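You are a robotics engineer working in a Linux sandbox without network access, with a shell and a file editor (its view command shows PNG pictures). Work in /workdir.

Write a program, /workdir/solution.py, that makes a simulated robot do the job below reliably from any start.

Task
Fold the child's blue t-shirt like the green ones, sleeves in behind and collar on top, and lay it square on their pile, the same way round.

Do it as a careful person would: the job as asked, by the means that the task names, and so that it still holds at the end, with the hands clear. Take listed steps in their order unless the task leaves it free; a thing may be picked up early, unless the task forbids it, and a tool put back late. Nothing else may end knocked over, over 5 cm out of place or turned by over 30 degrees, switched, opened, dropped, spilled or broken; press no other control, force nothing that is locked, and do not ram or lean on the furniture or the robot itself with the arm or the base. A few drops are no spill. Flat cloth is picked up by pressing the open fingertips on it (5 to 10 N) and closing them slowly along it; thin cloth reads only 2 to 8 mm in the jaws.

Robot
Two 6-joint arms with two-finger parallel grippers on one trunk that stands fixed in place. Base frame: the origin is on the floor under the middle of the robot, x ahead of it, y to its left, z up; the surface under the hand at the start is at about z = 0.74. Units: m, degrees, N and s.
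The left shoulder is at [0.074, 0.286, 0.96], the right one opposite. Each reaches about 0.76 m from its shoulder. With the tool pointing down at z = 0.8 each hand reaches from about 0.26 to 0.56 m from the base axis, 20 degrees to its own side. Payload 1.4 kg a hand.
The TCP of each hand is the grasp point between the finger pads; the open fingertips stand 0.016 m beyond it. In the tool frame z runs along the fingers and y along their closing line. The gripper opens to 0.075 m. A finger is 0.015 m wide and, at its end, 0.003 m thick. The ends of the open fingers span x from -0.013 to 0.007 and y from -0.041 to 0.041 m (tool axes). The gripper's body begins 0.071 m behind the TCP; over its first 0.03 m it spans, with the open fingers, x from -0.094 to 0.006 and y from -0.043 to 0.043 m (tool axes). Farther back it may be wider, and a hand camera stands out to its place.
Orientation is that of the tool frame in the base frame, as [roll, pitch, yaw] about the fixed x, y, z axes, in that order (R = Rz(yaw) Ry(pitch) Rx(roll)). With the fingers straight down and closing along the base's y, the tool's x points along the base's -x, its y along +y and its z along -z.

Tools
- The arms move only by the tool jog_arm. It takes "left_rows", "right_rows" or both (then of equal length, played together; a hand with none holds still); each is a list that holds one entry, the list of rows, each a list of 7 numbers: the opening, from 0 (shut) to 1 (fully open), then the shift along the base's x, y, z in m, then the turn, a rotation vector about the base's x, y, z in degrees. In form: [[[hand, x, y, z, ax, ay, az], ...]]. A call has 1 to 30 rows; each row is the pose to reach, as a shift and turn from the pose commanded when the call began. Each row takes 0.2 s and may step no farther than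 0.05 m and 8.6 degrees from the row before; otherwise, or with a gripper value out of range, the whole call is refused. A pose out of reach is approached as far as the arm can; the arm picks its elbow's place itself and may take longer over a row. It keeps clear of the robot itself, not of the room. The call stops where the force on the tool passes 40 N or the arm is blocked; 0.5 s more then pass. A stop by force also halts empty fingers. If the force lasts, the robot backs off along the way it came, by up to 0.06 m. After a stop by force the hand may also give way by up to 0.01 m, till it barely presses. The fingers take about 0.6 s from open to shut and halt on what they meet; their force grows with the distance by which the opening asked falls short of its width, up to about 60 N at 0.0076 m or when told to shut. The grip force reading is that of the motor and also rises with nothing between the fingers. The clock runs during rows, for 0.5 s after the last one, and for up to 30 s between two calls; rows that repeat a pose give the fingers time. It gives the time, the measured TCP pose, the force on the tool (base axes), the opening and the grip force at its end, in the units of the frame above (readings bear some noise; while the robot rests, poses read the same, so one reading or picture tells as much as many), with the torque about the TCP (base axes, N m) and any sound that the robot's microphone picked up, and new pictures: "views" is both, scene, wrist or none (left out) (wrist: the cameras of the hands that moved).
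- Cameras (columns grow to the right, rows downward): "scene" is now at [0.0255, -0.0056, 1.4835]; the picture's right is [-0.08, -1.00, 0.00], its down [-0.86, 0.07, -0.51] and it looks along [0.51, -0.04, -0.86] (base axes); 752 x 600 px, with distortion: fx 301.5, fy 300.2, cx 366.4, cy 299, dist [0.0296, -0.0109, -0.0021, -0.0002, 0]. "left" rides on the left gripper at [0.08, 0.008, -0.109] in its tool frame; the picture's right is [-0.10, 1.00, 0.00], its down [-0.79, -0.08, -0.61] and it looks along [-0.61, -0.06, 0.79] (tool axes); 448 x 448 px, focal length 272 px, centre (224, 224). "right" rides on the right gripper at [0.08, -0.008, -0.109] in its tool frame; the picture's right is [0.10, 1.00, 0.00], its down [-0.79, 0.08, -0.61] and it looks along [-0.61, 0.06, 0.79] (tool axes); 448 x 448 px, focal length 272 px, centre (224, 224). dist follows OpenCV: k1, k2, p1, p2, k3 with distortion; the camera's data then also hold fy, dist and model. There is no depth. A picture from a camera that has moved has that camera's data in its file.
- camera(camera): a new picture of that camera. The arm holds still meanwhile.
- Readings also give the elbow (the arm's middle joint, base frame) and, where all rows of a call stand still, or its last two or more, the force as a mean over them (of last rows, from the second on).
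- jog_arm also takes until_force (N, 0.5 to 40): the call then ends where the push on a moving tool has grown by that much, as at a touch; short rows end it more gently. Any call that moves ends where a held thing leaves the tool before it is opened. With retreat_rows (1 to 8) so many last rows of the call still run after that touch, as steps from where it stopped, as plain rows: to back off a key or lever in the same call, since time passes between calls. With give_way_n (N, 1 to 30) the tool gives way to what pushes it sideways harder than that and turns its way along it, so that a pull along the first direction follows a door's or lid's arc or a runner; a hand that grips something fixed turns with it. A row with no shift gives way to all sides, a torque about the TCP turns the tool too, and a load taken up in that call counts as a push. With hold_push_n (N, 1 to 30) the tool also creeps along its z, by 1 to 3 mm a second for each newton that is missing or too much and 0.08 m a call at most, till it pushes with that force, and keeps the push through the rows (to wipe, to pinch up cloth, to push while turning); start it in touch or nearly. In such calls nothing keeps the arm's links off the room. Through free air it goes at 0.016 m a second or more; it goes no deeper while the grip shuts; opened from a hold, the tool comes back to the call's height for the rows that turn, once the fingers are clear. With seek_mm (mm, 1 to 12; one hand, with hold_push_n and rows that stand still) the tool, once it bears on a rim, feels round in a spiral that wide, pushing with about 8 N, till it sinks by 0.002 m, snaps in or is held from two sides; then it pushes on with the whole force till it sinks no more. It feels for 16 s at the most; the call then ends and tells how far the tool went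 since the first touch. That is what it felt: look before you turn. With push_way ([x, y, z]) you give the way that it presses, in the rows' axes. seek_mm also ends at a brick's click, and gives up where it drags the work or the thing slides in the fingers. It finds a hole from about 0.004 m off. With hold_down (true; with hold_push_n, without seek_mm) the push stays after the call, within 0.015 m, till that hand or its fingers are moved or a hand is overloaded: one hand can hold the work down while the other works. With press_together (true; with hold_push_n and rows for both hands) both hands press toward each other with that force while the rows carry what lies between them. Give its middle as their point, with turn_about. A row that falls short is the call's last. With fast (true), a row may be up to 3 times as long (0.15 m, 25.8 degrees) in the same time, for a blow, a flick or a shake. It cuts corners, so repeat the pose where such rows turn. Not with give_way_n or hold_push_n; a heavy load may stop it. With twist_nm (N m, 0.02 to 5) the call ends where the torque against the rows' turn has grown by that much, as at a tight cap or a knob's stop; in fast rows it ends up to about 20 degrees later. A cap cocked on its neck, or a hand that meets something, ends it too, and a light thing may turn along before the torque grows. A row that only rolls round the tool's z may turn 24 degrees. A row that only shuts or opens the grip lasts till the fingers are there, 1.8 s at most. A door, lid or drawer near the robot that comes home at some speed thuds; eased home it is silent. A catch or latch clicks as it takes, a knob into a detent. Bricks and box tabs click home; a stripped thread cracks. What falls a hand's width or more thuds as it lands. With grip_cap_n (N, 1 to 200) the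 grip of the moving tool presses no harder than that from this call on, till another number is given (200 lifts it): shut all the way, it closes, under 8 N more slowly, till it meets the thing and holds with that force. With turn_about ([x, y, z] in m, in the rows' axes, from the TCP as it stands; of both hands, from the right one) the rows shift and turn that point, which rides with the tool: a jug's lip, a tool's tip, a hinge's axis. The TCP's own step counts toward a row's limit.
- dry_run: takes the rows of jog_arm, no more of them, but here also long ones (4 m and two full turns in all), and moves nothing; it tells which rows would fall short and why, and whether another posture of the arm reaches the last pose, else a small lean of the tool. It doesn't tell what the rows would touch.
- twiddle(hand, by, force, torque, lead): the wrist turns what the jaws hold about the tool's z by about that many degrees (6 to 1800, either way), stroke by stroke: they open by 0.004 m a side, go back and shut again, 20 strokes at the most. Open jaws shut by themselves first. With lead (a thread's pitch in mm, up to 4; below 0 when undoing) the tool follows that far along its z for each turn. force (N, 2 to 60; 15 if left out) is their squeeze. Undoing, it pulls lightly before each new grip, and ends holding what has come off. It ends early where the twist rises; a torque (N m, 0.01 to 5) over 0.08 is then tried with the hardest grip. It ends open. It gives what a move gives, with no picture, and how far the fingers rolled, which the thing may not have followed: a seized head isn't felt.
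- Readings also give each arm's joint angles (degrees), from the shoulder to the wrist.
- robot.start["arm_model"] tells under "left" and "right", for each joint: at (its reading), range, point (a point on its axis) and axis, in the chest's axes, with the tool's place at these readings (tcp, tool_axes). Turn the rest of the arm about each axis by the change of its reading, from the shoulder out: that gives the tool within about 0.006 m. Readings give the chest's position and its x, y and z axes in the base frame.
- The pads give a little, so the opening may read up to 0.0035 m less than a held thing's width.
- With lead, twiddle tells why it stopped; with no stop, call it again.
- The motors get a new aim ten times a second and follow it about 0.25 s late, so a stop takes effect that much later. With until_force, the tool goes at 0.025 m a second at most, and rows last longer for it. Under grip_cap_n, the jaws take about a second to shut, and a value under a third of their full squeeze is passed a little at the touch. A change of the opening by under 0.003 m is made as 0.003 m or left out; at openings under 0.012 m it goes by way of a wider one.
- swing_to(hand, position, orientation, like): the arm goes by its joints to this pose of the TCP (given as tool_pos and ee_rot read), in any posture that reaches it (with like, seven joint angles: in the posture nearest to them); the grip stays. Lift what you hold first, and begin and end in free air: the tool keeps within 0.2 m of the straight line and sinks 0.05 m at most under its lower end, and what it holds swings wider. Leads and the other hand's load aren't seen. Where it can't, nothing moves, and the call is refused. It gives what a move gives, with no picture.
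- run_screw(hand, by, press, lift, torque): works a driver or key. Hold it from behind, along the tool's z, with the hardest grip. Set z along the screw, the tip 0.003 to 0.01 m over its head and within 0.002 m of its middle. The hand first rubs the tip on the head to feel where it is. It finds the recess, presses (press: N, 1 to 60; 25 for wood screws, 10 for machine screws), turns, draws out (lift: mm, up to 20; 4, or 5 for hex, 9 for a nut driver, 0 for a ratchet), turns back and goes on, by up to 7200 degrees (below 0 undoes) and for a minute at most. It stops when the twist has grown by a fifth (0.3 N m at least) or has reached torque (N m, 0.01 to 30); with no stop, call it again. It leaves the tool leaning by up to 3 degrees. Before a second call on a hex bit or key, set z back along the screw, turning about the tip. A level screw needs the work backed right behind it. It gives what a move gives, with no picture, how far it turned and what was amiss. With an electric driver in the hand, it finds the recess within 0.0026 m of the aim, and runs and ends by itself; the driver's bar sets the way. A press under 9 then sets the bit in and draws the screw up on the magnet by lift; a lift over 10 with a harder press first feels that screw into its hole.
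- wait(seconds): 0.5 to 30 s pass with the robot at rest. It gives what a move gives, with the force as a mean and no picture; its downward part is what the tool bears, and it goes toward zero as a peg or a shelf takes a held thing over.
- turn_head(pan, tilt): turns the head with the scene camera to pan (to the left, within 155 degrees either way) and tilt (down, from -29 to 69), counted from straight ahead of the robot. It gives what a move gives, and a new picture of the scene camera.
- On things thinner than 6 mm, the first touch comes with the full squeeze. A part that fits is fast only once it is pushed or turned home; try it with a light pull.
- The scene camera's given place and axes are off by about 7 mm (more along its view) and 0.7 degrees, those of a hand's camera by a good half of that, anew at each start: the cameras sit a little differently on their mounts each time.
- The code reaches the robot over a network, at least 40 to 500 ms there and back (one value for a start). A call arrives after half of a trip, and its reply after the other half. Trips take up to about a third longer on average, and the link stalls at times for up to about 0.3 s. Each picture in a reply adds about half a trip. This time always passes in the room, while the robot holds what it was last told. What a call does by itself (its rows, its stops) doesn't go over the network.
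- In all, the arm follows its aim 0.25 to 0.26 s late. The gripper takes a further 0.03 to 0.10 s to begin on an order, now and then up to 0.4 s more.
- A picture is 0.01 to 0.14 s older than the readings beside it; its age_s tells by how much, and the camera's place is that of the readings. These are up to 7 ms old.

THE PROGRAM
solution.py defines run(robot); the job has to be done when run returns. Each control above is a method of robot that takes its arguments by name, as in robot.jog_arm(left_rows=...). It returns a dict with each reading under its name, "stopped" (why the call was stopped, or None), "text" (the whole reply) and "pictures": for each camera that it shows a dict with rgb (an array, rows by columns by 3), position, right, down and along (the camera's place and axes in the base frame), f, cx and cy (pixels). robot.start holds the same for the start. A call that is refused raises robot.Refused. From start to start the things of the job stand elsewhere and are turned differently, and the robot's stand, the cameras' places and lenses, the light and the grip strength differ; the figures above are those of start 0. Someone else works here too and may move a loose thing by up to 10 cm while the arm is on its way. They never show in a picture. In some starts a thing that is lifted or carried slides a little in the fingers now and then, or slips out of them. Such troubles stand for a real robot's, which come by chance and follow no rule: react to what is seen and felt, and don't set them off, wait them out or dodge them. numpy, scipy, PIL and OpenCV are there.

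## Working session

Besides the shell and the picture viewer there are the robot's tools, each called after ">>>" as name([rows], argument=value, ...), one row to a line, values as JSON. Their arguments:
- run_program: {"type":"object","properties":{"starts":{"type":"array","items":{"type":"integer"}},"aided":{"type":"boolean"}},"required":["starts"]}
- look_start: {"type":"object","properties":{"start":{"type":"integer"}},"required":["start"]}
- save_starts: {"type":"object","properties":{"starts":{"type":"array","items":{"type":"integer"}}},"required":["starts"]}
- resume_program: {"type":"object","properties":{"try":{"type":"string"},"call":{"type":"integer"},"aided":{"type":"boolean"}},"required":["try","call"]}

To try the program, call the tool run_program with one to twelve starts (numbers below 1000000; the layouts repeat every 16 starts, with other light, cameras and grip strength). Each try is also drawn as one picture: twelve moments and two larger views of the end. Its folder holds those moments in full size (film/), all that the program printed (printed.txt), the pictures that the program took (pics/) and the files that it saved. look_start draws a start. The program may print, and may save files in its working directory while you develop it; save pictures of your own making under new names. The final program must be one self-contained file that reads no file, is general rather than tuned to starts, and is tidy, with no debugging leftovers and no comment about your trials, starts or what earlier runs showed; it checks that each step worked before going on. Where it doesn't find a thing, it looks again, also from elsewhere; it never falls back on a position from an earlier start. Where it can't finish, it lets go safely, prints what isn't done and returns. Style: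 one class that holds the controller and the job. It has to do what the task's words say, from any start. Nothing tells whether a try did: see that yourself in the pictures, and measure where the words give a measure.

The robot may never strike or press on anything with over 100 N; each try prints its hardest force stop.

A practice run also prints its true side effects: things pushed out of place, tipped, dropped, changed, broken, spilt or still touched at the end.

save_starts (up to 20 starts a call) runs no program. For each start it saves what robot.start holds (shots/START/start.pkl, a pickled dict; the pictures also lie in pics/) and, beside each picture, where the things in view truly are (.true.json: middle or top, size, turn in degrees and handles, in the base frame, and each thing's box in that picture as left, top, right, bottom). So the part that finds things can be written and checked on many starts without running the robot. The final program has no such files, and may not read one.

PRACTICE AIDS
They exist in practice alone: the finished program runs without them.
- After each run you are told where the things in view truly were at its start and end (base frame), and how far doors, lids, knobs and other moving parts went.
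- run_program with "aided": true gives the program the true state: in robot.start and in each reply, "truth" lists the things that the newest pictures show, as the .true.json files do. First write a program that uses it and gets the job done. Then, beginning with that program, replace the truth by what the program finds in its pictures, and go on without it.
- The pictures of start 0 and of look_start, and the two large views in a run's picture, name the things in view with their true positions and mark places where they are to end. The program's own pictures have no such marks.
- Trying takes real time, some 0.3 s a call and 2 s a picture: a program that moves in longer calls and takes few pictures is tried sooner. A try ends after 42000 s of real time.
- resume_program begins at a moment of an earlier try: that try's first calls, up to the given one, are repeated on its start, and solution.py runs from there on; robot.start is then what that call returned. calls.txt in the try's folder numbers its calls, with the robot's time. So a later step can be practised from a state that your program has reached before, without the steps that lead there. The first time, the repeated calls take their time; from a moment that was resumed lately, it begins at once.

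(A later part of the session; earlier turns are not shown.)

```bash
cd /workdir; cat src/e_spread.py src/f_fold.py
```

```text
    # ---------------------------------------------------------------- spreading the shirt out

    def spot(self, along, across=0.0):
        """A place on the table, counted from where the collar of the flat shirt belongs."""
        return self.origin + along * unit(self.heading) + across * unit(self.heading + 90)

    def room(self, p):
        """How far a place lies inside the table's near edge."""
        return p @ unit(self.table[0]) - self.table[1]

    def both(self, stages, splay=45, lean=0):
        """Ways for two hands from (middle, height, bearing from right to left, gap) for each stage.

        With no splay the hands head toward each other; it turns them away from the robot.
        """
        ways = {hand: [] for hand in HANDS}
        for (middle, z, line, gap), hand in itertools.product(stages, HANDS):
            tip = at(middle + SIDE[hand] * gap / 2 * unit(line), z)
            own = self.azimuth(hand, tip)
            heading = own + np.clip(wrap(line - 90 - SIDE[hand] * (90 - splay) - own), -105, 105)
            ways[hand].append((tip, self.leant(hand, tip, tool(heading, lean))))
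        return ways

    def plan_hold(self, left, right):
        """Pinching poses at two corners, the way from there up to the hang, and its gap; or None."""
        places = {hand: p - 0.011 * unit(outward) for hand, (p, outward) in zip(HANDS, (left, right))}
        across = self.heading + 90
        line = across + wrap(bearing(places["left"] - places["right"]) - across)
        if abs(line - across) > 115 or min(self.room(p) for p in places.values()) < 0.012:
            return None
        options = [self.grips(hand, places[hand], outward, line - 90 - SIDE[hand] * 70)
                   for hand, (_, outward) in zip(HANDS, (left, right))]
        start, gap = (places["left"] + places["right"]) / 2, max(norm(places["left"] - places["right"]), 0.16)
        lift = self.both([(start + (self.spot(0.08) - start) * share, z, line + (across - line) * share, gap)
                          for share, z in ((0.4, 0.92), (0.8, 1.05), (1, HANG))])
        tries = 0
        for pair in sorted(itertools.product(*options), key=lambda pair: pair[0][0] + pair[1][0]):
            poses = {hand: pose for hand, (_, pose) in zip(HANDS, pair)}
            if self.clearance(poses) < 0.01 + 0.004 * tries:
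                continue
            up = {hand: [(tip + 0.06 * UP, frame)] + lift[hand] for hand, (tip, frame) in poses.items()}
            if self.can_pinch(poses, up):
                return poses, up, gap
            tries += 1
            if tries == 8:
                break
        return None

    def tighten(self, stage, gap, step, limit, splay=45):
        """Moves the hands apart till the cloth holds them back; gives the gap at which it is just taut."""
        while gap < limit:
            gap += step
            if not self.carry(self.both([(*stage, gap)], splay)):
                return None
            measured = norm(self.tip("left")[:2] - self.tip("right")[:2])
            if gap - measured > 0.006:
                return measured - 0.35 * (gap - measured) - 0.006
        return gap

    def put_down(self):
        """Lays whatever the hands still hold on the middle of the table and lets go."""
        idle = [hand for hand in HANDS if not self.holds(hand)]
        busy = [hand for hand in HANDS if hand not in idle]
        if idle:
            self.move({hand: [(self.aim[hand][0] + 0.01 * UP, self.aim[hand][1], 0.5, 3)] for hand in idle})
            self.rest(*idle)
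        if len(busy) == 2:
            gap = max(0.16, norm(self.tip("left") - self.tip("right")) - 0.03)
            if min(self.tip(hand)[2] for hand in HANDS) > 0.85:
                self.move(self.both([(self.spot(0.3), TABLE + 0.03, self.heading + 90, gap)]))
        elif busy and self.tip(busy[0])[2] > 0.85:
            hand = busy[0]
            stages = [at(self.spot(0.12, -0.1 * SIDE[hand]), 1.1), at(self.spot(0.22, 0.18 * SIDE[hand]), TABLE + 0.03)]
            self.move({hand: [(tip, tool(self.azimuth(hand, tip))) for tip in stages]})
        if busy:
            self.let_go({hand: np.zeros(2) for hand in busy}, 0.5)

    def hang(self, poses, up, gap):
        """Hangs the shirt taut between the hands; gives their gap, or None with the hands empty."""
        stage = (self.spot(0.08), HANG, self.heading + 90)
        if self.pinch(poses) and self.carry(up) and (gap := self.tighten(stage, gap - 0.01, 0.035, 0.54)):
            return gap
        self.put_down()
        return None

    def lay_away(self, gap):
        """Lowers the hanging shirt near the table's edge and draws it out, so that its near side ends on top."""
        stages = [(-0.08, HANG), (-0.08, 1.13), (0.09, 0.99), (0.26, 0.855), (0.365, 0.78), (0.4, TABLE + 0.018)]
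        if not self.carry(self.both([(self.spot(along), z, self.heading + 90, gap) for along, z in stages]), 0.04):
            return self.put_down()
        self.let_go({hand: 0.028 * unit(self.heading + 50 * SIDE[hand]) for hand in HANDS})
        return True

    def lay_turned(self, gap):
        """Lays the shirt down a quarter turn round, so that the hands can change over."""
        stages = [(self.spot(0.13, 0.08), 1.14, self.heading + 125), (self.spot(0.16, 0.19), 1.04, self.heading + 148),
                  (self.spot(0.175, 0.11), 0.88, self.heading + 158),
                  (self.spot(0.18, 0.02), TABLE + 0.022, self.heading + 165)]
        if not self.carry(self.both([(*stage, gap) for stage in stages], 70), 0.04):
            return self.put_down()
        self.let_go({"right": 0.025 * unit(self.heading - 45)})
        tip, frame = self.aim["left"]
        self.move({"left": [(tip + at(0.12 * unit(self.heading - 87), 0), frame)]}, 0.04)
        self.let_go({"left": 0.025 * unit(self.heading - 115)})
        return True

    def drag_in(self, outline):
        """Draws the shirt by one hand to where both can reach it."""
        corners = self.corners(outline)
        for k, hand in itertools.product(self.random.permutation(len(corners)), self.random.permutation(HANDS)):
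            p, outward = corners[k]
            p = p - 0.02 * unit(outward)
            for _, pose in self.grips(hand, p, outward, self.azimuth(hand, p))[:1]:
                up = {hand: [(pose[0] + 0.06 * UP, pose[1]), (at(self.spot(0.12), 1.1), tool(-40 * SIDE[hand]))]}
                if self.room(p) > 0.012 and self.can_pinch({hand: pose}, up):
                    if self.pinch({hand: pose}, 0.6):
                        self.move(up)
                    return self.put_down()
        return None

    def turn_over(self, outline, changing):
        """Hangs the shirt from its best two corners and lays it down again.

        Gives "laid" when it was laid from its hem with the back up, "turned" when the hands have to change over.
        """
        if changing:
            corners = self.corners(outline)
            holds = [(1.0, [min(corners, key=lambda corner: norm(corner[0] - p))
                            for p in (self.released["right"], self.released["left"])])]
        else:
            holds = [(hem, sorted(pair, key=lambda corner: -corner[0] @ unit(self.heading + 90))[::way])
                     for hem, pair in self.holds_to_try(outline)[:8] for way in (1, -1)]
        for hem, pair in holds:
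            if plan := self.plan_hold(*pair):
                break
        else:
            return None if changing else self.drag_in(outline)
        if not (gap := self.hang(*plan)):
            return None
        if hem < 0.3 or not 0.22 < gap < 0.33:
            self.lay_away(gap)
        elif self.shows_print(self.look()):
            return "turned" if self.lay_turned(gap) else None
        elif self.lay_away(gap):
            return "laid"
        return None


    # ---------------------------------------------------------------- folding

    def farthest(self, outline, neck, heading, way, reach):
        """The outline's point on the table that lies farthest that way; all as (along, across) from the neck."""
        local = (outline - neck) @ axes(heading)
        local = local[(self.room(outline) > 0.005) & (local[:, 0] > reach[0]) & (local[:, 0] < reach[1])]
        return local[np.argmax(local @ way)] if len(local) else None

    def sleeve_end(self, outline, neck, heading, side):
        end = self.farthest(outline, neck, heading, [-0.35, side], (0.03, 0.2))
        return None if end is None else end + [0.005, -0.008 * side]

    def smooth(self, outline, neck, heading):
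        """Draws the sleeves apart, just above the table, till the chest lies flat."""
        places = {hand: neck + axes(heading) @ self.sleeve_end(outline, neck, heading, SIDE[hand]) for hand in HANDS}
        options = {hand: self.grips(hand, p, heading + 90, heading) for hand, p in places.items()}
        if not all(options.values()):
            return
        poses, across = {hand: found[0][1] for hand, found in options.items()}, places["left"] - places["right"]
        stage = ((places["left"] + places["right"]) / 2, TABLE + 0.018, bearing(across))
        up = self.both([(*stage, norm(across) - 0.01)], 90)
        if not self.can_pinch(poses, up):
            return
        if self.pinch(poses) and self.carry(up) and (gap := self.tighten(stage, norm(across) - 0.01, 0.018, 0.44, 90)):
            self.move(self.both([(stage[0], TABLE + 0.012, stage[2], gap)], 90))
            self.let_go({hand: 0.025 * SIDE[hand] * across / norm(across) for hand in HANDS}, 0.3)
        else:
            self.put_down()

    def fold_over(self, p, q, heading, rise, low):
        """Pinches the cloth's edge at p, or as near as can be reached, and turns it over to q."""
        hands = sorted(HANDS, key=lambda hand: max(norm(p - ARM_BASE[hand]), norm(q - ARM_BASE[hand])))
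        angles = np.linspace(0, np.pi, 7)[1:]
        for back, hand in itertools.product(np.arange(0, 0.07, 0.005), hands):
            start = p - back * unit(heading)
            for cost, (tip, frame) in self.grips(hand, start, heading + 90, heading)[:1]:
                arc = [at(start + (q - p) * share, TABLE + 0.01 + (low - 0.01) * share + rise * height)
                       for share, height in zip((1 - np.cos(angles)) / 2, np.sin(angles))]
                level = tool(bearing(frame[:2, 1]) - 90)
                way = {hand: [(point, self.leant(hand, point, level)) for point in arc]}
                if cost < 60 and self.can_pinch({hand: (tip, frame)}, way):
                    if self.pinch({hand: (tip, frame)}) and self.carry(way, 0.035):
                        self.let_go({hand: 0.032 * (q - p) / norm(q - p)})
                        return True
                    return self.put_down()
        return None

    def fold_sides(self, outline, neck, heading):
        """Folds each sleeve and hem corner over the back; gives the outline then, or None."""
        for side, sleeve in itertools.product((1, -1), (True, False)):
            for _ in range(3):
                if sleeve:
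                    p = self.sleeve_end(outline, neck, heading, side)
                else:
                    p = self.farthest(outline, neck, heading, [0.6, side], (0.33, 0.5))
                if p is None or side * p[1] < SIDE_FOLD + 0.03:
                    break
                if not sleeve:
                    p = p - [0.014, 0.005 * side]
                q = [p[0], 2 * SIDE_FOLD * side - (p[1] if sleeve else 0.143 * side)]
                self.fold_over(neck + axes(heading) @ p, neck + axes(heading) @ q, heading,
                               *((0.075, 0.018) if sleeve else (0.035, 0.014)))
                if (outline := self.survey()) is None:
                    return None
        return outline

    def facing(self, middle, z, heading, gap, inward, lean=28):
        """Poses of two hands that hold the ends of an edge, turned inward by that angle from the heading."""
        poses = {}
        for hand in HANDS:
            tip = at(middle + SIDE[hand] * gap / 2 * unit(heading + 90), z)
            poses[hand] = (tip, self.leant(hand, tip, tool(heading - inward * SIDE[hand], lean)))
        return poses

    @staticmethod
    def chain(stages):
        return {hand: [stage[hand] for stage in stages] for hand in HANDS}

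    def corner_poses(self, places, heading, inward, lean, z=TABLE):
        poses = {}
        for hand, p in places.items():
            way = heading - inward * SIDE[hand]
            poses[hand] = (at(p, z), self.leant(hand, at(p, z), tool(way, lean), 4, way))
        return poses

    def fold_collar(self, outline):
        """Turns the collar half of the strip over onto the hem half."""
        middle, heading, _, _ = self.rectangle(outline)
        heading = self.heading + wrap(heading - self.heading, 180)
        along, across = axes(heading).T
        neck = middle + along * ((outline - middle) @ along).min()
        places = {hand: outline[np.argmax(outline @ (SIDE[hand] * across - 0.45 * along))]
                  - 0.01 * SIDE[hand] * across + 0.006 * along for hand in HANDS}
        gap = (places["left"] - places["right"]) @ across + 0.004
        inset = ((places["left"] + places["right"]) / 2 - neck) @ along
        rise = self.chain([self.facing(neck + (inset + ahead) * along, TABLE + z, heading, gap, inward)
                           for ahead, z, inward in ((0.015, 0.04, 110), (0.05, 0.1, 95), (0.11, 0.15, 90))])
        if not (self.pinch(self.corner_poses(places, heading, 125, 25), 0.55, 4) and self.carry(rise, 0.04)):
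            return self.put_down()
        seen = self.outline(self.look())
        hem = neck + along * ((outline if seen is None else seen) - neck).dot(along).max() - inset * along
        fall = self.chain([self.facing(hem - short * along, TABLE + z, heading, gap, inward) for short, z, inward
                           in ((0.18, 0.165, 90), (0.08, 0.12, 85), (0.015, 0.06, 80), (0, 0.035, 80))])
        if not self.carry(fall, 0.035):
            return self.put_down()
        self.let_go({hand: 0.02 * along + 0.015 * SIDE[hand] * across for hand in HANDS}, 0.3)
        return heading
```

```bash
cd /workdir; cat src/g_pile.py src/h_job.py; cat dev/u3.py; cat dev/mk2.py; ls dev; ls runs | tail -30
```

```text
    # ---------------------------------------------------------------- the pile

    def slide_pile(self, goals, thickness=0.0):
        """Rests the open fingertips on the pile and slides it through the goals, (centre, heading) each."""
        stages = [self.pile[:2]] + goals
        last = stages[-1][0] - stages[-2][0]
        stages.append((stages[-1][0] + 0.015 * last / max(norm(last), 0.015), stages[-1][1]))
        hand = min(HANDS, key=lambda hand: max(norm(centre - ARM_BASE[hand]) for centre, _ in stages))
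        offset = np.mean([wrap(self.azimuth(hand, centre) - heading) for centre, heading in stages])
        tips = [at(centre, PILE_TOP - (0.008 if thickness else 0.012)) for centre, _ in stages]
        way = [(tip, self.leant(hand, tip, tool(heading + offset), 4, heading + offset))
               for tip, (_, heading) in zip(tips, stages)]
        top, frame = at(tips[0], PILE_TOP + thickness), way[0][1]
        done = (self.move({hand: self.way_to(hand, top, frame, 1.0)})
                and not self.has_moved(self.blue if thickness else self.green)
                and self.move({hand: [(top + 0.003 * UP, frame), (*way[0], None, 2)] + way[1:]}, 0.02))
        self.rest(hand)
        return done

    def fetch_pile(self, packet):
        """Slides the pile to just in front of the folded shirt, the same way round."""
        along, across = axes(packet.heading).T
        goal = packet.centre - along * (packet.length / 2 + FOLDED[0] / 2 + 0.025)
        goal = goal + along * np.clip(0.06 - self.room(goal), 0, 0.015)
        for _ in range(4):
            aside = (self.pile.centre - goal) @ across
            if norm(self.pile.centre - goal) < 0.025 and abs(wrap(self.pile.heading - packet.heading)) < 12:
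                return True
            beside = [(goal + across * np.sign(aside) * 0.25, packet.heading)] if abs(aside) > 0.25 else []
            self.slide_pile(beside + [(goal, packet.heading)])
            self.survey()
            self.pile = self.find_pile(self.cam) or self.pile
        return False

    def draw_on(self, outline, packet):
        """Takes the folded shirt by the corners of its fold and draws it over the pile."""
        along, across = axes(packet.heading).T
        places = {hand: outline[np.argmax(outline @ (SIDE[hand] * across - along))]
                  - 0.018 * SIDE[hand] * across + 0.008 * along for hand in HANDS}
        start, gap = (places["left"] + places["right"]) / 2, norm(places["left"] - places["right"]) + 0.002
        ahead = unit(self.pile.heading)
        end = self.pile.centre + axes(self.pile.heading) @ ((start - packet.centre) @ axes(packet.heading) + [0.012, 0])
        way = self.chain([self.facing(middle, z, heading, gap, 90) for middle, z, heading in (
            (start, TABLE + 0.03, packet.heading), (start - 0.015 * along, PILE_TOP + 0.04, packet.heading),
            (end + 0.14 * ahead, PILE_TOP + 0.07, self.pile.heading), (end + 0.06 * ahead, PILE_TOP + 0.06, self.pile.heading),
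            (end + 0.003 * ahead, PILE_TOP + 0.035, self.pile.heading), (end, PILE_TOP + 0.012, self.pile.heading))])
        if not (self.pinch(self.corner_poses(places, packet.heading, 90, 28), 0.7, 4) and self.carry(way, 0.027)):
            return self.put_down()
        self.let_go({hand: 0.02 * SIDE[hand] * across - 0.005 * ahead for hand in HANDS}, 0.45)
        return True

    # ---------------------------------------------------------------- the job

    def prepare(self):
        self.rest(*HANDS)
        self.reading = self.robot.turn_head(pan=0, tilt=58)
        self.survey()
        self.calibrate()
        outline = self.survey()
        self.table = self.find_table(self.cam, outline.mean(axis=0))
        self.origin = np.array([max(0.29, self.table[1] + 0.02), 0.0])
        self.home = self.pile = self.find_pile(self.cam)
        reach = self.pile.centre[1] + 0.0945 * abs(unit(self.pile.heading)[0]) + 0.1145 * abs(unit(self.pile.heading)[1])
        if reach > self.origin[1] - 0.26:
            self.slide_pile([(self.pile.centre + [0, self.origin[1] - 0.28 - reach], self.pile.heading)])
            self.survey()
            self.pile = self.find_pile(self.cam)

    def spread(self):
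        """Hangs and lays the shirt till it lies flat, back up and collar near; gives outline, neck and heading."""
        state = None
        for _ in range(TURNS):
            if (outline := self.survey()) is None:
                return None
            if state == "laid" and (flat := self.fit_flat(outline))[2] > 0.7:
                self.smooth(outline, *flat[:2])
                if (outline := self.survey()) is None:
                    return None
                if (flat := self.fit_flat(outline))[2] > 0.8:
                    return outline, *flat[:2]
            state = self.turn_over(outline, state == "turned")
        return None
import traceback
class J(ShirtFolder):
    cuff=False; folding=False; steep=False
    def plan_hold(j,a,b):
        r=super().plan_hold(a,b); print('   plan',a[0],b[0],bool(r),[int(np.argmin(norm(j.robot.K[:,:2]-c[0]))) for c in (a,b)],[round(float(norm(j.robot.K[:,:2]-c[0]).min()),3) for c in (a,b)]); return r
    def turn_over(j,*a):
        r=super().turn_over(*a); print('ITER',r); return r
    def fit_flat(j,O):
        r=super().fit_flat(O); print('FLAT',r); return r
    def sleeve_end(j,O,neck,hd,side):
        p=super().sleeve_end(O,neck,hd,side)
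        if j.cuff and j.folding and p is not None and side*p[1]>0.205:
            b=j.farthest(O,neck,hd,[0.9,side],(0.03,0.2)); p=(p+b-[0.005,0.008*side])/2
        return p
    def facing(j,middle,z,heading,gap,inward,lean=28):
        if j.steep and sys._getframe(1).f_code.co_name in('fold_collar','<listcomp>'):
            middle=middle-unit(heading)*{0.04:0.01,0.1:0.04,0.15:0.04}.get(round(z-TABLE,3),0)
        return super().facing(middle,z,heading,gap,inward,lean)
def finish(j,O,neck,hd):
    j.folding=True; O=j.fold_sides(O,neck,hd); print('STRIP',j.extent(O,hd))
    hd=j.fold_collar(O); j.robot.tag='packet'; O=j.survey(TABLE+0.012)
    if hd is None: return
    c,l,w=j.extent(O,hd); pk=Pile(c,hd,l,w); print('PACKET',pk,j.robot.blue)
    j.pile=j.find_pile(j.cam); print('FETCH',j.fetch_pile(pk),j.pile)
    O=j.outline(j.cam,TABLE+0.012); c,l,w=j.extent(O,hd); pk=Pile(c,hd,l,w)
    print('ON',j.draw_on(O,pk)); j.robot.tag='on'; O=j.survey(PILE_TOP+0.005); print('STACK',j.extent(O,j.pile.heading),j.pile,j.robot.truth)
    j.slide_pile([j.home[:2]],0.02); j.robot.tag='home'; j.survey()
def run(robot):
    j=begin(robot,J)
    try:
        j.prepare(); print('table',j.table,'pile',j.pile,'cal',j.camera_error*1000,j.tip_offset)
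        x=j.robot.blue['centre'][0]; k=int(np.argmin(np.abs(np.array([0.461,0.554,0.488,0.497,0.445,0.513,0.454,0.527,0.433,0.436])-x))) 
        j.cuff=bool(k%2); j.steep=k in(0,1,4,5,9); print('VARIANT cuff',j.cuff,'steep',j.steep)
        if r:=j.spread(): finish(j,*r)
    except Exception: print(traceback.format_exc())
"""mk2.py EXPERIMENT [TRY CALL]: builds solution.py from src + devtools + experiment"""
import sys,glob,pickle,os,numpy as np
src=''.join(open(f).read() for f in sorted(glob.glob('/workdir/src/[a-y]_*.py'))); head=''
if len(sys.argv)>2:
    tr,call=sys.argv[2:4]; D=f'/workdir/runs/{tr}/'
    t=[float(l.split()[1]) for l in open(D+'calls.txt') if l.split()[0]==call][0]
    if os.path.exists(D+'state.pkl'):
        S=[]; f=open(D+'state.pkl','rb')
        while f.peek(1): S.append(pickle.load(f))
        ts=max(s[0] for s in S if s[0]<=t+0.06); d=[s for s in S if s[0]==ts][-1][1]
    else:
        st=min((eval(l) for l in open(D+'state.txt')),key=lambda s:abs(s['t']-t)); ts=st['t']
        d=dict(aim={h:tuple(map(np.array,v)) for h,v in st['cmd'].items()},opening=st['open'],camera_error=np.array(st['fix']),tip_offset={h:np.array(v) for h,v in st['off'].items()})
    print('resume',t,ts); head=f'STATE={pickle.dumps(d).hex()!r}\n'
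open('/workdir/solution.py','w').write(head+src+open('/workdir/dev/devtools.py').read()+open('/workdir/dev/'+sys.argv[1]).read())
base.py
chk.py
chk2.py
chk3.py
chk4.py
devtools.py
e1.py
e10.py
e11.py
e12.py
e13.py
e14.py
e15.py
e16.py
e2.py
e3.py
e4.py
e5.py
e6.py
e7.py
e8.py
e9.py
f1.py
f2.py
f3.py
f4.py
f5.py
f6.py
f7.py
f8.py
fit1.py
g0.py
g1.py
g2.py
g3.py
kin.py
lanes.py
lib.py
mk.py
mk2.py
mock.py
sh.py
states.py
t1.py
t2.py
u1.py
u2.py
u3.py
viz.py
027_start7
028_start7
029_start7
030_start7
031_start7
032_start7
033_start16
033_start18
033_start19
033_start20
033_start22
033_start23
033_start24
033_start25
033_start26
033_start27
033_start28
033_start29
034_start32
034_start34
034_start35
034_start38
034_start39
034_start40
034_start41
034_start43
034_start44
034_start45
034_start46
034_start47
```

```bash
cd /workdir; cat dev/devtools.py; cat dev/lib.py; cat dev/lanes.py; cat dev/chk4.py; cat dev/mock.py | head -60; ls runs/034_start34 runs/034_start34/pics | head -100
```

```text
import time, pickle, sys
np.set_printoptions(precision=3,suppress=True,linewidth=160)
def print(*a,**k):
    with open('log.txt','a') as f: f.write(' '.join(map(str,a))+'\n')
class Tap:
    """logs calls, keeps pictures and state"""
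    def __init__(s,robot): s.r=robot; s.start=robot.start; s.Refused=robot.Refused; s.n=0; s.t0=time.time(); s.job=None; s.tag=''
    def who(s):
        f=sys._getframe(2); names=[]
        while f and len(names)<2:
            if f.f_code.co_name not in('move','carry','survey','<dictcomp>','look','photo'): names.append(f.f_code.co_name)
            f=f.f_back
        return names
    def jog_arm(s,**k):
        rep=s.r.jog_arm(**k); j=s.job; j.reading=rep
        o=f"{'<'.join(s.who())} t={rep['t']:.1f} w={time.time()-s.t0:.0f}"+(f" STOP={rep['stopped']}" if rep['stopped'] else '')
        for h in HANDS:
            if h+'_rows' in k: o+=f" |{h[0]} {j.tip(h)} e{np.round(1000*(j.tip(h)-j.aim[h][0])).astype(int)} F{np.round(rep[h+'_force']).astype(int)} w{rep[h+'_gripper_width']*1000:.1f}"
        print(o)
        for l in rep['text'].split('\n'):
            if not l.startswith(('t:','left_','right_','chest','head pan','left joints','right joints','truth','stopped')): print('     >',l[:200])
        s.dump(rep['t']); return rep
    def dump(s,t):
        d={k:(tuple(v) if isinstance(v,Pile) else v) for k,v in vars(s.job).items() if k not in('robot','reading','cam','background') and not callable(v)}
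        with open('state.pkl','ab') as f: pickle.dump((t,d),f)
    def camera(s,camera):
        rep=s.r.camera(camera=camera); j=s.job; s.n+=1; c=rep['pictures'][camera]
        if s.who()[0] in('calibrate',): return rep
        if s.who()[0]=='has_moved' and not j.__dict__.get('keep'): return rep
        if camera=='scene' and hasattr(j,'corrected'): c=j.corrected(c,j.camera_error)
        tr=rep.get('truth',[]); tr=tr['things'] if isinstance(tr,dict) else tr
        pickle.dump(dict(c,truth=tr,tips={h:j.tip(h) for h in HANDS},Rs={h:j.frame(h) for h in HANDS},open=dict(j.opening),table=j.table,pile=j.pile and tuple(j.pile),origin=j.origin),open(f'p{s.n:03d}_{camera}_{s.tag or s.who()[0]}.pkl','wb')); s.tag=''
        s.truth=tr
        for t in tr:
            if 'blue' in t['name']: s.K=np.array(t['own_corners']+[t['neck']]); s.blue=t; print(f'   pic{s.n} truth',s.K.tolist(),t['lies_open'],t['top_z'])
        s.dump(j.reading['t']); return rep
    def dry_run(s,**k):
        try: rep=s.r.dry_run(**k)
        except s.Refused as e: print('     dry refused',e); raise
        if 'every row' not in rep['text']: print('     dry',rep['text'][:130])
        return rep
    def __getattr__(s,k): return getattr(s.r,k)
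def begin(robot,cls):
    tap=Tap(robot); j=tap.job=cls(tap)
    if 'STATE' in globals(): vars(j).update(pickle.loads(bytes.fromhex(STATE)))
    for k in('pile','home'):
        if getattr(j,k): setattr(j,k,Pile(*getattr(j,k)))
    return j
def snap(j,tag,cam='scene'):
    j.robot.tag=tag; c=j.robot.camera(cam)['pictures'][cam]
    return j.corrected(c,j.camera_error) if cam=='scene' else c
def check(j,ways,tag=''):
    rows=j.rows(ways); print('   check',tag,len(rows),'clear',round(min(j.clearance(r) for r in rows),3),'slack',[round(min(j.slack(h,*r[h][:2]) for r in rows)) for h in ways])
import sys,glob,pickle,numpy as np,cv2
sys.path.insert(0,'/workdir/dev'); import viz
exec(''.join(open(f).read() for f in sorted(glob.glob('/workdir/src/[a-y]_*.py'))))
np.set_printoptions(precision=3,suppress=True,linewidth=160)
class R_: start=pickle.load(open('/workdir/shots/0/start.pkl','rb'))
j=ShirtFolder(R_)
import __main__; __main__.Pile=Pile
def load(f): return pickle.load(open(f,'rb'))
"""lanes.py RUN SIZE PATTERN [starts]: one row per lane"""
import sys,glob,re; sys.path.insert(0,'/workdir/dev'); import viz,numpy as np
run,size,pat=sys.argv[1],int(sys.argv[2]),sys.argv[3]; rows=[]; import os; Z=os.environ.get('Z')
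for d in sorted(glob.glob(f'/workdir/runs/{run}_*')):
    if len(sys.argv)>4 and d.split('start')[-1] not in sys.argv[4:]: continue
    rows.append([viz.show(f,'top',size,zoom=Z) for f in sorted(glob.glob(d+'/p*scene*.pkl')) if re.search(pat,f.split('/')[-1])])
n=min(max(map(len,rows)),2000//size); blank=np.zeros((size,size,3),np.uint8)
viz.sheet([i for r in rows for i in (r[-n:]+[blank]*n)[:n]],n,'/workdir/tmp/r.png')
"""chk4.py START PIC...: mock run; survey pictures are played in order"""
import sys,pickle,glob; sys.path.insert(0,'/workdir/dev'); import mock,numpy as np
from scipy.spatial.transform import Rotation as Rot
pics=[pickle.load(open(glob.glob(f)[0],'rb')) for f in sys.argv[2:]]; m=mock.load(); k=[-1]
r=mock.Robot(int(sys.argv[1]),lambda s,c:pics[min(max(k[0],0),len(pics)-1)])
S=m.ShirtFolder; S.has_moved=lambda s,c:False; S.corrected=staticmethod(lambda c,e:c); sv=S.survey; mv=S.move
def survey(s,*a): k[0]+=1; return sv(s,*a)
def move(s,ways,step=0.047):
    rows=s.rows(ways,step); c=min(s.clearance(r) for r in rows)
    if c<0: print('CLEARANCE',sys._getframe(1).f_code.co_name,sys._getframe(2).f_code.co_name,round(c,3),[(h,v[0].round(2)) for h,v in min(rows,key=s.clearance).items()])
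    return mv(s,ways,step)
S.tighten=lambda s,*a:0.28; pr=[True,False]; S.shows_print=lambda s,c:pr.pop(0) if pr else False; S.survey=survey; S.move=move
if hasattr(m,'STATE'):
    d=pickle.loads(bytes.fromhex(m.STATE))
    for h in ('left','right'):
        p,R=d['aim'][h]; r.st[h+'_tool_pos']=list(p-R@m.FINGERTIP-d['tip_offset'][h]); r.st[h+'_ee_rot']=list(Rot.from_matrix(R).as_euler('xyz',degrees=True))
    r.start=r.st
try: m.run(r)
finally: print(''.join(l[:130].rstrip()+'\n' for l in open('log.txt') if 'truth' not in l and 'rest<' not in l),'ok',r.st['t'])
"""Kinematic stand-in for the robot: checks rows and reach, replays saved pictures."""
import sys,os,pickle,glob,importlib.util,numpy as np
from scipy.spatial.transform import Rotation as Rot
sys.path.insert(0,'/workdir/dev'); import base
class Robot:
    class Refused(Exception): pass
    def __init__(s,start,pics):
        s.start=pickle.load(open(f'/workdir/shots/{start}/start.pkl','rb')); s.st=dict(s.start); s.pics=pics; s.k=0; s.calls=0
    def jog_arm(s,fast=False,**kw):
        s.st=dict(s.st,text='t: 0',stopped=None); s.calls+=1
        assert len({len(kw[k][0]) for k in kw if k.endswith('rows') and k!='retreat_rows'})==1
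        for h in('left','right'):
            if h+'_rows' not in kw: continue
            rows=np.array(kw[h+'_rows'][0]); assert 1<=len(rows)<=30 and np.isfinite(rows).all(); m=3 if fast else 1
            p=np.array(s.st[h+'_tool_pos']); R=Rot.from_euler('xyz',s.st[h+'_ee_rot'],degrees=True); q=np.zeros(7); worst=(9,)
            for r in rows:
                assert 0<=r[0]<=1 and np.linalg.norm(r[1:4]-q[1:4])<=0.05*m and (Rot.from_rotvec(r[4:],degrees=True)*Rot.from_rotvec(q[4:],degrees=True).inv()).magnitude()<=np.radians(8.6*m),r
                q=r; RR=(Rot.from_rotvec(r[4:],degrees=True)*R); t=p+r[1:4]+RR.as_matrix()@base.TIP
                worst=min(worst,(base.slack(h,t,RR.as_matrix()),tuple(t.round(3).tolist()),tuple(base.joints(h,t,RR.as_matrix())[0].round().tolist())))
            if worst[0]<-1: print('call',s.calls,h,'OUT OF REACH',worst)
            s.st[h+'_tool_pos']=list(p+q[1:4]); s.st[h+'_ee_rot']=list(RR.as_euler('xyz',degrees=True)); s.st[h+'_gripper_width']=max(q[0]*0.075,0.004)
        s.st['t']+=0.2*len(rows)+0.7
        return s.st
    def turn_head(s,**k): return dict(s.st,**s.camera('scene'))
    def dry_run(s,**k): return {'text':'every row is in reach'}
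    def wait(s,seconds): return s.st
    def camera(s,camera):
        c=s.pics(s,camera)
        return {'stopped':None,'text':'t: 0','truth':c.get('truth',[]),'pictures':{camera:c}}
def load():
    os.makedirs('/workdir/tmp/mock',exist_ok=True); os.chdir('/workdir/tmp/mock')
    for f in glob.glob('*'): os.remove(f)
    sp=importlib.util.spec_from_file_location('sol','/workdir/solution.py'); m=importlib.util.module_from_spec(sp); sp.loader.exec_module(m); return m
runs/034_start34:
calls.txt
film
film.png
log.txt
p001_scene_prepare.pkl
p008_scene_prepare.pkl
p009_scene_spread.pkl
p011_scene_spread.pkl
p013_scene_turn_over.pkl
p014_scene_spread.pkl
p016_scene_turn_over.pkl
p017_scene_spread.pkl
p019_scene_spread.pkl
p021_scene_fold_sides.pkl
p023_scene_fold_sides.pkl
p025_scene_fold_sides.pkl
p027_scene_fold_sides.pkl
p029_scene_fold_sides.pkl
p031_scene_packet.pkl
pics
printed.txt
solution.py
state.pkl

runs/034_start34/pics:
000_left.json
000_left.png
000_right.json
000_right.png
000_scene.json
000_scene.png
002_scene.json
002_scene.png
003_scene.json
003_scene.png
005_scene.json
005_scene.png
007_scene.json
007_scene.png
009_scene.json
009_scene.png
013_scene.json
013_scene.png
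015_scene.json
015_scene.png
017_scene.json
017_scene.png
019_scene.json
019_scene.png
020_scene.json
020_scene.png
024_scene.json
024_scene.png
033_scene.json
033_scene.png
037_scene.json
037_scene.png
042_scene.json
042_scene.png
050_scene.json
050_scene.png
053_scene.json
053_scene.png
058_scene.json
058_scene.png
063_scene.json
063_scene.png
066_scene.json
066_scene.png
075_scene.json
075_scene.png
078_scene.json
078_scene.png
083_scene.json
083_scene.png
086_scene.json
086_scene.png
091_scene.json
091_scene.png
094_scene.json
094_scene.png
099_scene.json
099_scene.png
102_scene.json
102_scene.png
107_scene.json
107_scene.png
110_scene.json
110_scene.png
115_scene.json
115_scene.png
117_scene.json
117_scene.png
121_scene.json
121_scene.png
```

```bash
cd /workdir; for s in 34 40 43 44 45; do echo == $s; grep -n -A14 STRIP runs/034_start$s/log.txt | cut -c1-260; done
```

```text
== 34
82:STRIP (array([0.519, 0.004]), np.float64(0.42764216639002317), np.float64(0.17238029275215774))
83-pinch<fold_collar t=217.3 w=2221 |l [0.314 0.045 0.757] e[-4 14 -3] F[2 2 2] w40.9 |r [ 0.328 -0.087  0.76 ] e[ -4 -13   0] F[-3 -4  3] w40.7
84-pinch<fold_collar t=220.6 w=2275 |l [0.326 0.032 0.747] e[15 -6 10] F[2 0 4] w0.0 |r [ 0.336 -0.073  0.749] e[12  7 12] F[ 1 -1  7] w0.0
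85-put_down<fold_collar t=221.8 w=2296 |l [0.32  0.041 0.747] e[8 2 0] F[2 2 0] w38.0 |r [ 0.328 -0.083  0.75 ] e[ 4 -4  3] F[ 2 -3  3] w37.8
86-rest<put_down t=227.9 w=2313 |l [0.2   0.549 0.979] e[ 0 -1 -1] F[-2 -4 -2] w38.0 |r [ 0.2  -0.55  0.98] e[0 0 0] F[-1  3 -2] w38.0
87-   pic31 truth [[0.696, 0.025, 0.764], [0.692, -0.011, 0.758], [0.429, 0.028, 0.778], [0.414, -0.061, 0.751], [0.32, -0.023, 0.742]] 0.44 0.784
== 40
97:STRIP (array([0.486, 0.016]), np.float64(0.43019848979852643), np.float64(0.16527439715095316))
98-pinch<fold_collar t=249.6 w=2519 |l [0.276 0.086 0.757] e[-8 15 -3] F[-2  6  3] w41.5 |r [ 0.291 -0.042  0.758] e[ -3 -14  -2] F[ 0 -4  2] w41.0
99-pinch<fold_collar t=252.9 w=2561 |l [0.288 0.07  0.745] e[10 -7  7] F[0 1 5] w0.0 |r [ 0.302 -0.027  0.747] e[14  9 10] F[1 0 5] w2.0
100-put_down<fold_collar t=254.2 w=2579 |l [0.276 0.079 0.747] e[-2  2 -1] F[2 0 0] w38.0
101-rest<put_down t=260.3 w=2653 |l [0.2  0.55 0.98] e[0 0 0] F[ 0 -4 -3] w38.0
102-let_go<put_down t=267.3 w=2673 |r [ 0.21  -0.527  0.975] e[0 1 0] F[-1  1 -2] w37.0
103-let_go<put_down t=268.2 w=2674 |r [ 0.2   -0.548  0.98 ] e[0 2 0] F[-2  4 -2] w37.0
104-   pic33 truth [[0.663, 0.022, 0.752], [0.663, 0.003, 0.768], [0.417, 0.046, 0.783], [0.41, 0.032, 0.751], [0.286, 0.026, 0.742]] 0.43 0.783
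== 43
76:STRIP (array([0.493, 0.034]), np.float64(0.41910681748841677), np.float64(0.17019846709980302))
77-pinch<fold_collar t=200.3 w=2190 |l [0.293 0.087 0.76 ] e[-6 11  0] F[0 5 3] w41.2 |r [ 0.315 -0.031  0.757] e[ -2 -15  -3] F[ 1 -3  1] w40.9
78-pinch<fold_collar t=203.4 w=2248 |l [0.298 0.079 0.743] e[ 6 -3  5] F[2 0 3] w0.0 |r [ 0.323 -0.016  0.748] e[12  8 11] F[1 0 6] w2.5
79-put_down<fold_collar t=204.6 w=2268 |l [0.292 0.084 0.746] e[ 0  2 -2] F[ 2  0 -1] w38.1
80-rest<put_down t=210.3 w=2345 |l [0.2  0.55 0.98] e[0 0 0] F[-1 -4 -2] w38.1
81-let_go<put_down t=217.6 w=2383 |r [ 0.212 -0.528  0.976] e[2 1 0] F[-3  4 -4] w37.5
82-let_go<put_down t=218.4 w=2384 |r [ 0.202 -0.548  0.98 ] e[2 2 0] F[-3  5 -5] w37.5
83-   pic29 truth [[0.675, 0.018, 0.754], [0.665, 0.011, 0.769], [0.394, 0.1, 0.768], [0.382, 0.063, 0.757], [0.298, 0.046, 0.75]] 0.41 0.785
== 44
71:STRIP (array([0.506, 0.034]), np.float64(0.4477715051659572), np.float64(0.18770463611672022))
72-pinch<fold_collar t=174.4 w=1927 |l [0.295 0.106 0.755] e[-5 22 -5] F[1 6 1] w41.4 |r [ 0.293 -0.033  0.758] e[ -9 -20  -2] F[ 0 -7  3] w40.5
73-pinch<fold_collar t=177.4 w=1964 |l [0.308 0.094 0.746] e[15  3  8] F[2 2 6] w0.0 |r [ 0.296 -0.023  0.744] e[ 1 -3  8] F[ 0 -1  6] w0.0
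74-put_down<fold_collar t=178.7 w=1978 |l [0.293 0.104 0.747] e[ 0 13  0] F[3 2 2] w37.8 |r [ 0.283 -0.032  0.746] e[-12 -12   0] F[ 1 -1  3] w37.8
75-rest<put_down t=184.8 w=1993 |l [0.202 0.548 0.978] e[ 2 -2 -2] F[-1 -2 -1] w38.0 |r [ 0.201 -0.55   0.979] e[ 1  0 -1] F[-4  4 -3] w38.0
76-   pic27 truth [[0.722, 0.103, 0.749], [0.681, 0.007, 0.761], [0.41, 0.114, 0.764], [0.474, 0.02, 0.761], [0.301, 0.05, 0.742]] 0.46 0.773
== 45
86:STRIP (array([0.503, 0.053]), np.float64(0.4418733253432065), np.float64(0.2479624778235654))
87-pinch<fold_collar t=232.3 w=2243 |l [0.303 0.085 0.76 ] e[-1 10  0] F[1 4 4] w40.8 |r [ 0.306 -0.041  0.761] e[ -3 -10   1] F[-2 -3  2] w40.6
88-pinch<fold_collar t=235.7 w=2299 |l [0.314 0.073 0.748] e[15 -8 10] F[1 1 6] w2.4 |r [ 0.312 -0.03   0.744] e[9 8 7] F[ 1 -1  3] w0.0
89-put_down<fold_collar t=237.0 w=2319 |r [ 0.304 -0.036  0.747] e[1 2 0] F[ 5  4 -3] w37.9
90-rest<put_down t=243.1 w=2404 |r [ 0.202 -0.549  0.98 ] e[2 1 0] F[-2  4 -2] w37.9
91-let_go<put_down t=249.9 w=2433 |l [0.204 0.55  0.981] e[4 0 1] F[ 0 -3 -2] w37.2
92-   pic33 truth [[0.687, 0.17, 0.742], [0.697, -0.056, 0.749], [0.388, 0.088, 0.763], [0.411, 0.014, 0.757], [0.291, 0.045, 0.748]] 0.51 0.777
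```

```bash
cd /workdir; cat dev/viz.py; Z=0.52 python dev/lanes.py 034 330 'fold_sides|packet' 34 40 43 44 45 | tail -1; cp tmp/r.png tmp/r1.png;  Z=0.52 python dev/lanes.py 034 330 'fold_sides|packet' 32 35 39 41 46 47; for s in 32 35 39 41 46 47; do echo == $s; grep -A5 STRIP runs/034_start$s/log.txt | cut -c1-200; done
```

```text
import numpy as np, cv2, pickle, json
def project(cam,P):
    d=np.asarray(P,float)-cam['position']
    z=d@np.array(cam['along']); x=d@np.array(cam['right'])/z; y=d@np.array(cam['down'])/z
    if 'dist' in cam:
        k1,k2,p1,p2,k3=cam['dist']; r2=np.minimum(x*x+y*y,4); g=1+k1*r2+k2*r2**2+k3*r2**3
        x,y=x*g+2*p1*x*y+p2*(r2+2*x*x),y*g+p1*(r2+2*y*y)+2*p2*x*y
    return np.stack([cam['cx']+cam['f']*x,cam['cy']+cam.get('fy',cam['f'])*y],-1)
def top(cam,z=0.742,res=0.002,xr=(-0.1,1.0),yr=(-0.9,0.8)):
    X,Y=np.meshgrid(np.arange(xr[1],xr[0],-res),np.arange(yr[1],yr[0],-res),indexing='ij')
    uv=project(cam,np.stack([X,Y,np.full_like(X,z)],-1)).astype(np.float32)
    return cv2.remap(np.ascontiguousarray(cam['rgb']),uv[...,0],uv[...,1],cv2.INTER_CUBIC), (lambda p:(int(round((yr[1]-p[1])/res)),int(round((xr[1]-p[0])/res))))
def load(png):
    c=json.load(open(png[:-4]+'.json')); c['rgb']=cv2.imread(png)[...,::-1]; return c
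def sheet(ims,n,path):
    h=max(i.shape[0] for i in ims); w=max(i.shape[1] for i in ims)
    W=np.zeros((h*((len(ims)+n-1)//n),w*n,3),np.uint8)
    for k,i in enumerate(ims): W[k//n*h:k//n*h+i.shape[0],k%n*w:k%n*w+i.shape[1]]=i
    cv2.imwrite(path,W[...,::-1])
COL=[(255,0,0),(255,140,0),(0,200,0),(0,255,255),(255,0,255)]
def keys(c):
    for t in c.get('truth',[]):
        if 'blue' in t['name']: return np.array(t['own_corners']+[t['neck']])
    return []
def show(f,mode='raw',size=400,crop=None,zoom=None):
    c=pickle.load(open(f,'rb')); K=keys(c)
    if mode=='top':
        if zoom:
            w=float(zoom); b=[t for t in c['truth'] if 'blue' in t['name']][0]; x,y=b['centre'][:2]
            im,px=top(c,z=b['centre'][2],res=w/size,xr=(x-w/2,x+w/2-1e-6),yr=(y-w/2,y+w/2-1e-6)); im=im.copy()
        else: im,px=top(c,res=0.75/size,xr=(0.15,0.9),yr=(-0.35,0.4) if crop is None else crop); im=im.copy()
        for k,col in zip(K,COL): cv2.circle(im,px(k),3,col,-1)
    else:
        im=np.ascontiguousarray(c['rgb']); o=np.zeros(2)
        if 'dist' in c:
            x0,y0,w=crop or (176,40,400); im=im[y0:y0+w,x0:x0+w]; o=np.array([x0,y0])
        k_=size/im.shape[0]; im=cv2.resize(im,None,fx=k_,fy=k_,interpolation=cv2.INTER_CUBIC)
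        for k,col in zip(K,COL): cv2.circle(im,tuple(((project(c,k)-o)*k_).astype(int).tolist()),3,col,-1)
        for h,t in c.get('tips',{}).items(): cv2.drawMarker(im,tuple(np.clip((project(c,t)-o)*k_,-1e4,1e4).astype(int).tolist()),(255,255,0),0,8)
    cv2.putText(im,f.split('/')[-2][-7:]+' '+f.split('/')[-1][:-4],(3,12),0,.42,(255,0,0),1)
    return im
if __name__=='__main__':
    import sys,glob
    n=int(sys.argv[1]); size=int(sys.argv[2]); ims=[]
    for a in sys.argv[3:]:
        mode='raw'
        if a.startswith('top:'): mode='top'; a=a[4:]
        for f in sorted(glob.glob(a)): ims.append(show(f,mode,size))
    sheet(ims,n,'/workdir/tmp/r.png')
== 32
STRIP (array([0.498, 0.022]), np.float64(0.45171256947927646), np.float64(0.1856634666620685))
pinch<fold_collar t=176.8 w=1927 |l [0.304 0.1   0.762] e[0 0 2] F[0 0 0] w41.0 |r [ 0.289 -0.008  0.762] e[ 0 -1  2] F[0 0 1] w41.3
pinch<fold_collar t=179.8 w=1971 |l [0.307 0.095 0.746] e[ 10 -10   7] F[0 0 4] w3.1 |r [0.295 0.    0.751] e[11 15 14] F[2 2 4] w1.7
fold_collar<finish t=181.7 w=2000 |l [0.375 0.099 0.889] e[-1 -1 -1] F[-6  2 -2] w3.1 |r [ 0.358 -0.008  0.889] e[ 0  1 -1] F[-7 -4 -1] w1.6
   pic27 truth [[0.608, 0.046, 0.772], [0.655, -0.061, 0.758], [0.438, 0.109, 0.814], [0.383, -0.003, 0.8], [0.342, 0.056, 0.875]] 0.38 0.898
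fold_collar<finish t=184.8 w=2060 |l [0.64  0.056 0.776] e[-3 -1  1] F[-13   3   2] w3.1 |r [ 0.623 -0.051  0.78 ] e[-1  2  5] F[2 2 0] w1.6
== 35
STRIP (array([0.505, 0.031]), np.float64(0.4488274302161105), np.float64(0.2278692364084623))
pinch<fold_collar t=245.4 w=2417 |l [0.31  0.077 0.76 ] e[-1  8  0] F[-1  3  1] w41.0 |r [ 0.291 -0.046  0.76 ] e[-2 -8  0] F[ 0 -1  2] w41.3
pinch<fold_collar t=248.9 w=2467 |l [0.319 0.067 0.747] e[15 -8 10] F[0 0 5] w2.0 |r [ 0.301 -0.034  0.75 ] e[14 11 13] F[ 1 -1  7] w2.0
fold_collar<finish t=251.2 w=2503 |l [0.409 0.062 0.894] e[-1 -2  4] F[ 6 -2  0] w2.0 |r [ 0.416 -0.045  0.891] e[0 0 1] F[-3  0 -2] w1.6
   pic33 truth [[0.679, 0.146, 0.751], [0.698, -0.071, 0.748], [0.45, 0.045, 0.821], [0.409, 0.009, 0.825], [0.378, -0.004, 0.882]] 0.39 0.914
fold_collar<finish t=254.7 w=2543 |l [0.664 0.078 0.776] e[-4  0  1] F[-6  1  3] w2.0 |r [ 0.673 -0.03   0.776] e[-1  1  1] F[-14  -4   2] w1.6
== 39
STRIP (array([0.48 , 0.014]), np.float64(0.4253587754417715), np.float64(0.19331843836654117))
pinch<fold_collar t=199.7 w=1912 |l [0.299 0.068 0.762] e[1 3 2] F[-3  1  2] w41.3 |r [ 0.296 -0.053  0.763] e[1 2 3] F[0 0 2] w41.3
pinch<fold_collar t=203.2 w=1953 |l [0.305 0.06  0.746] e[ 13 -12   8] F[1 0 4] w2.2 |r [ 0.298 -0.05   0.747] e[10 12  9] F[0 0 4] w2.4
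fold_collar<finish t=205.2 w=1985 |l [0.364 0.066 0.888] e[-3 -2 -2] F[-6  2 -2] w2.2 |r [ 0.365 -0.053  0.89 ] e[-1  4  0] F[-4 -1 -1] w2.4
   pic29 truth [[0.648, 0.098, 0.759], [0.619, 0.004, 0.752], [0.412, 0.015, 0.789], [0.386, -0.059, 0.81], [0.331, -0.003, 0.891]] 0.37 0.909
fold_collar<finish t=208.8 w=2047 |l [0.626 0.062 0.777] e[-2 -4  2] F[-14   4   1] w1.9 |r [ 0.624 -0.055  0.778] e[-3  3  3] F[-12  -3   0] w2.4
== 41
STRIP (array([0.486, 0.011]), np.float64(0.43917470162710426), np.float64(0.20681543982638934))
pinch<fold_collar t=276.1 w=2767 |l [0.289 0.055 0.762] e[ 2 -1  2] F[0 0 1] w41.8 |r [ 0.308 -0.066  0.76 ] e[1 0 0] F[-6 -3  2] w41.4
pinch<fold_collar t=279.2 w=2792 |l [0.295 0.049 0.746] e[ 14 -13   9] F[ 2 -2  3] w2.2 |r [ 0.311 -0.062  0.75 ] e[10 10 12] F[0 0 6] w1.9
fold_collar<finish t=281.0 w=2807 |l [0.4   0.058 0.891] e[-3  2  1] F[-7  4 -1] w2.2 |r [ 0.412 -0.071  0.892] e[-1  0  2] F[-7 -1 -1] w1.9
   pic35 truth [[0.68, 0.081, 0.751], [0.684, -0.031, 0.754], [0.462, -0.021, 0.763], [0.418, -0.069, 0.8], [0.371, -0.007, 0.89]] 0.36 0.906
fold_collar<finish t=284.1 w=2834 |l [0.675 0.076 0.775] e[-4 -1  0] F[-2  0  1] w2.2 |r [ 0.689 -0.047  0.786] e[ 0  2 11] F[-1  0  3] w1.9
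== 46
STRIP (array([0.483, 0.016]), np.float64(0.4568632080883295), np.float64(0.19006806790037814))
pinch<fold_collar t=160.0 w=1794 |l [0.283 0.09  0.763] e[-2  4  3] F[-1  1  3] w41.3 |r [ 0.27  -0.027  0.76 ] e[-1 -3  0] F[ 1 -2  1] w40.8
pinch<fold_collar t=163.0 w=1852 |l [0.29  0.082 0.746] e[ 11 -10   7] F[ 0 -1  3] w2.1 |r [ 0.279 -0.02   0.751] e[13 12 13] F[ 2 -1  8] w4.7
fold_collar<finish t=164.8 w=1887 |l [0.349 0.077 0.89 ] e[ 0 -1  0] F[-6  1 -2] w2.1 |r [ 0.347 -0.033  0.89 ] e[-1  3  0] F[-7 -3 -2] w1.8
   pic25 truth [[0.646, 0.076, 0.747], [0.646, -0.063, 0.751], [0.392, 0.042, 0.789], [0.388, -0.04, 0.822], [0.329, 0.008, 0.887]] 0.37 0.907
fold_collar<finish t=168.1 w=1942 |l [0.632 0.073 0.778] e[-1 -3  3] F[0 0 2] w2.1 |r [ 0.631 -0.035  0.778] e[-1  2  3] F[-12  -4   2] w1.8
== 47
STRIP (array([0.507, 0.008]), np.float64(0.4341403988381934), np.float64(0.18448538590620422))
pinch<fold_collar t=196.0 w=2063 |l [0.305 0.059 0.759] e[-4 12 -1] F[0 4 2] w41.0 |r [ 0.309 -0.07   0.759] e[ -4 -11  -1] F[ 1 -3  2] w40.7
pinch<fold_collar t=199.2 w=2133 |l [0.316 0.046 0.744] e[14 -8  7] F[1 1 3] w2.2 |r [ 0.319 -0.057  0.748] e[13  8 11] F[ 0 -2  6] w2.5
fold_collar<finish t=201.1 w=2181 |l [0.415 0.048 0.892] e[-1  0  2] F[-6  3 -1] w1.8 |r [ 0.426 -0.062  0.89 ] e[0 0 0] F[-8 -1 -1] w2.2
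   pic27 truth [[0.715, 0.099, 0.747], [0.683, -0.004, 0.761], [0.487, 0.004, 0.771], [0.461, -0.07, 0.814], [0.395, -0.021, 0.879]] 0.38 0.91
fold_collar<finish t=204.4 w=2261 |l [0.696 0.072 0.778] e[-1 -2  3] F[ 1 -1  0] w1.8 |r [ 0.704 -0.032  0.776] e[-3  4  1] F[-13  -4   2] w2.2
```

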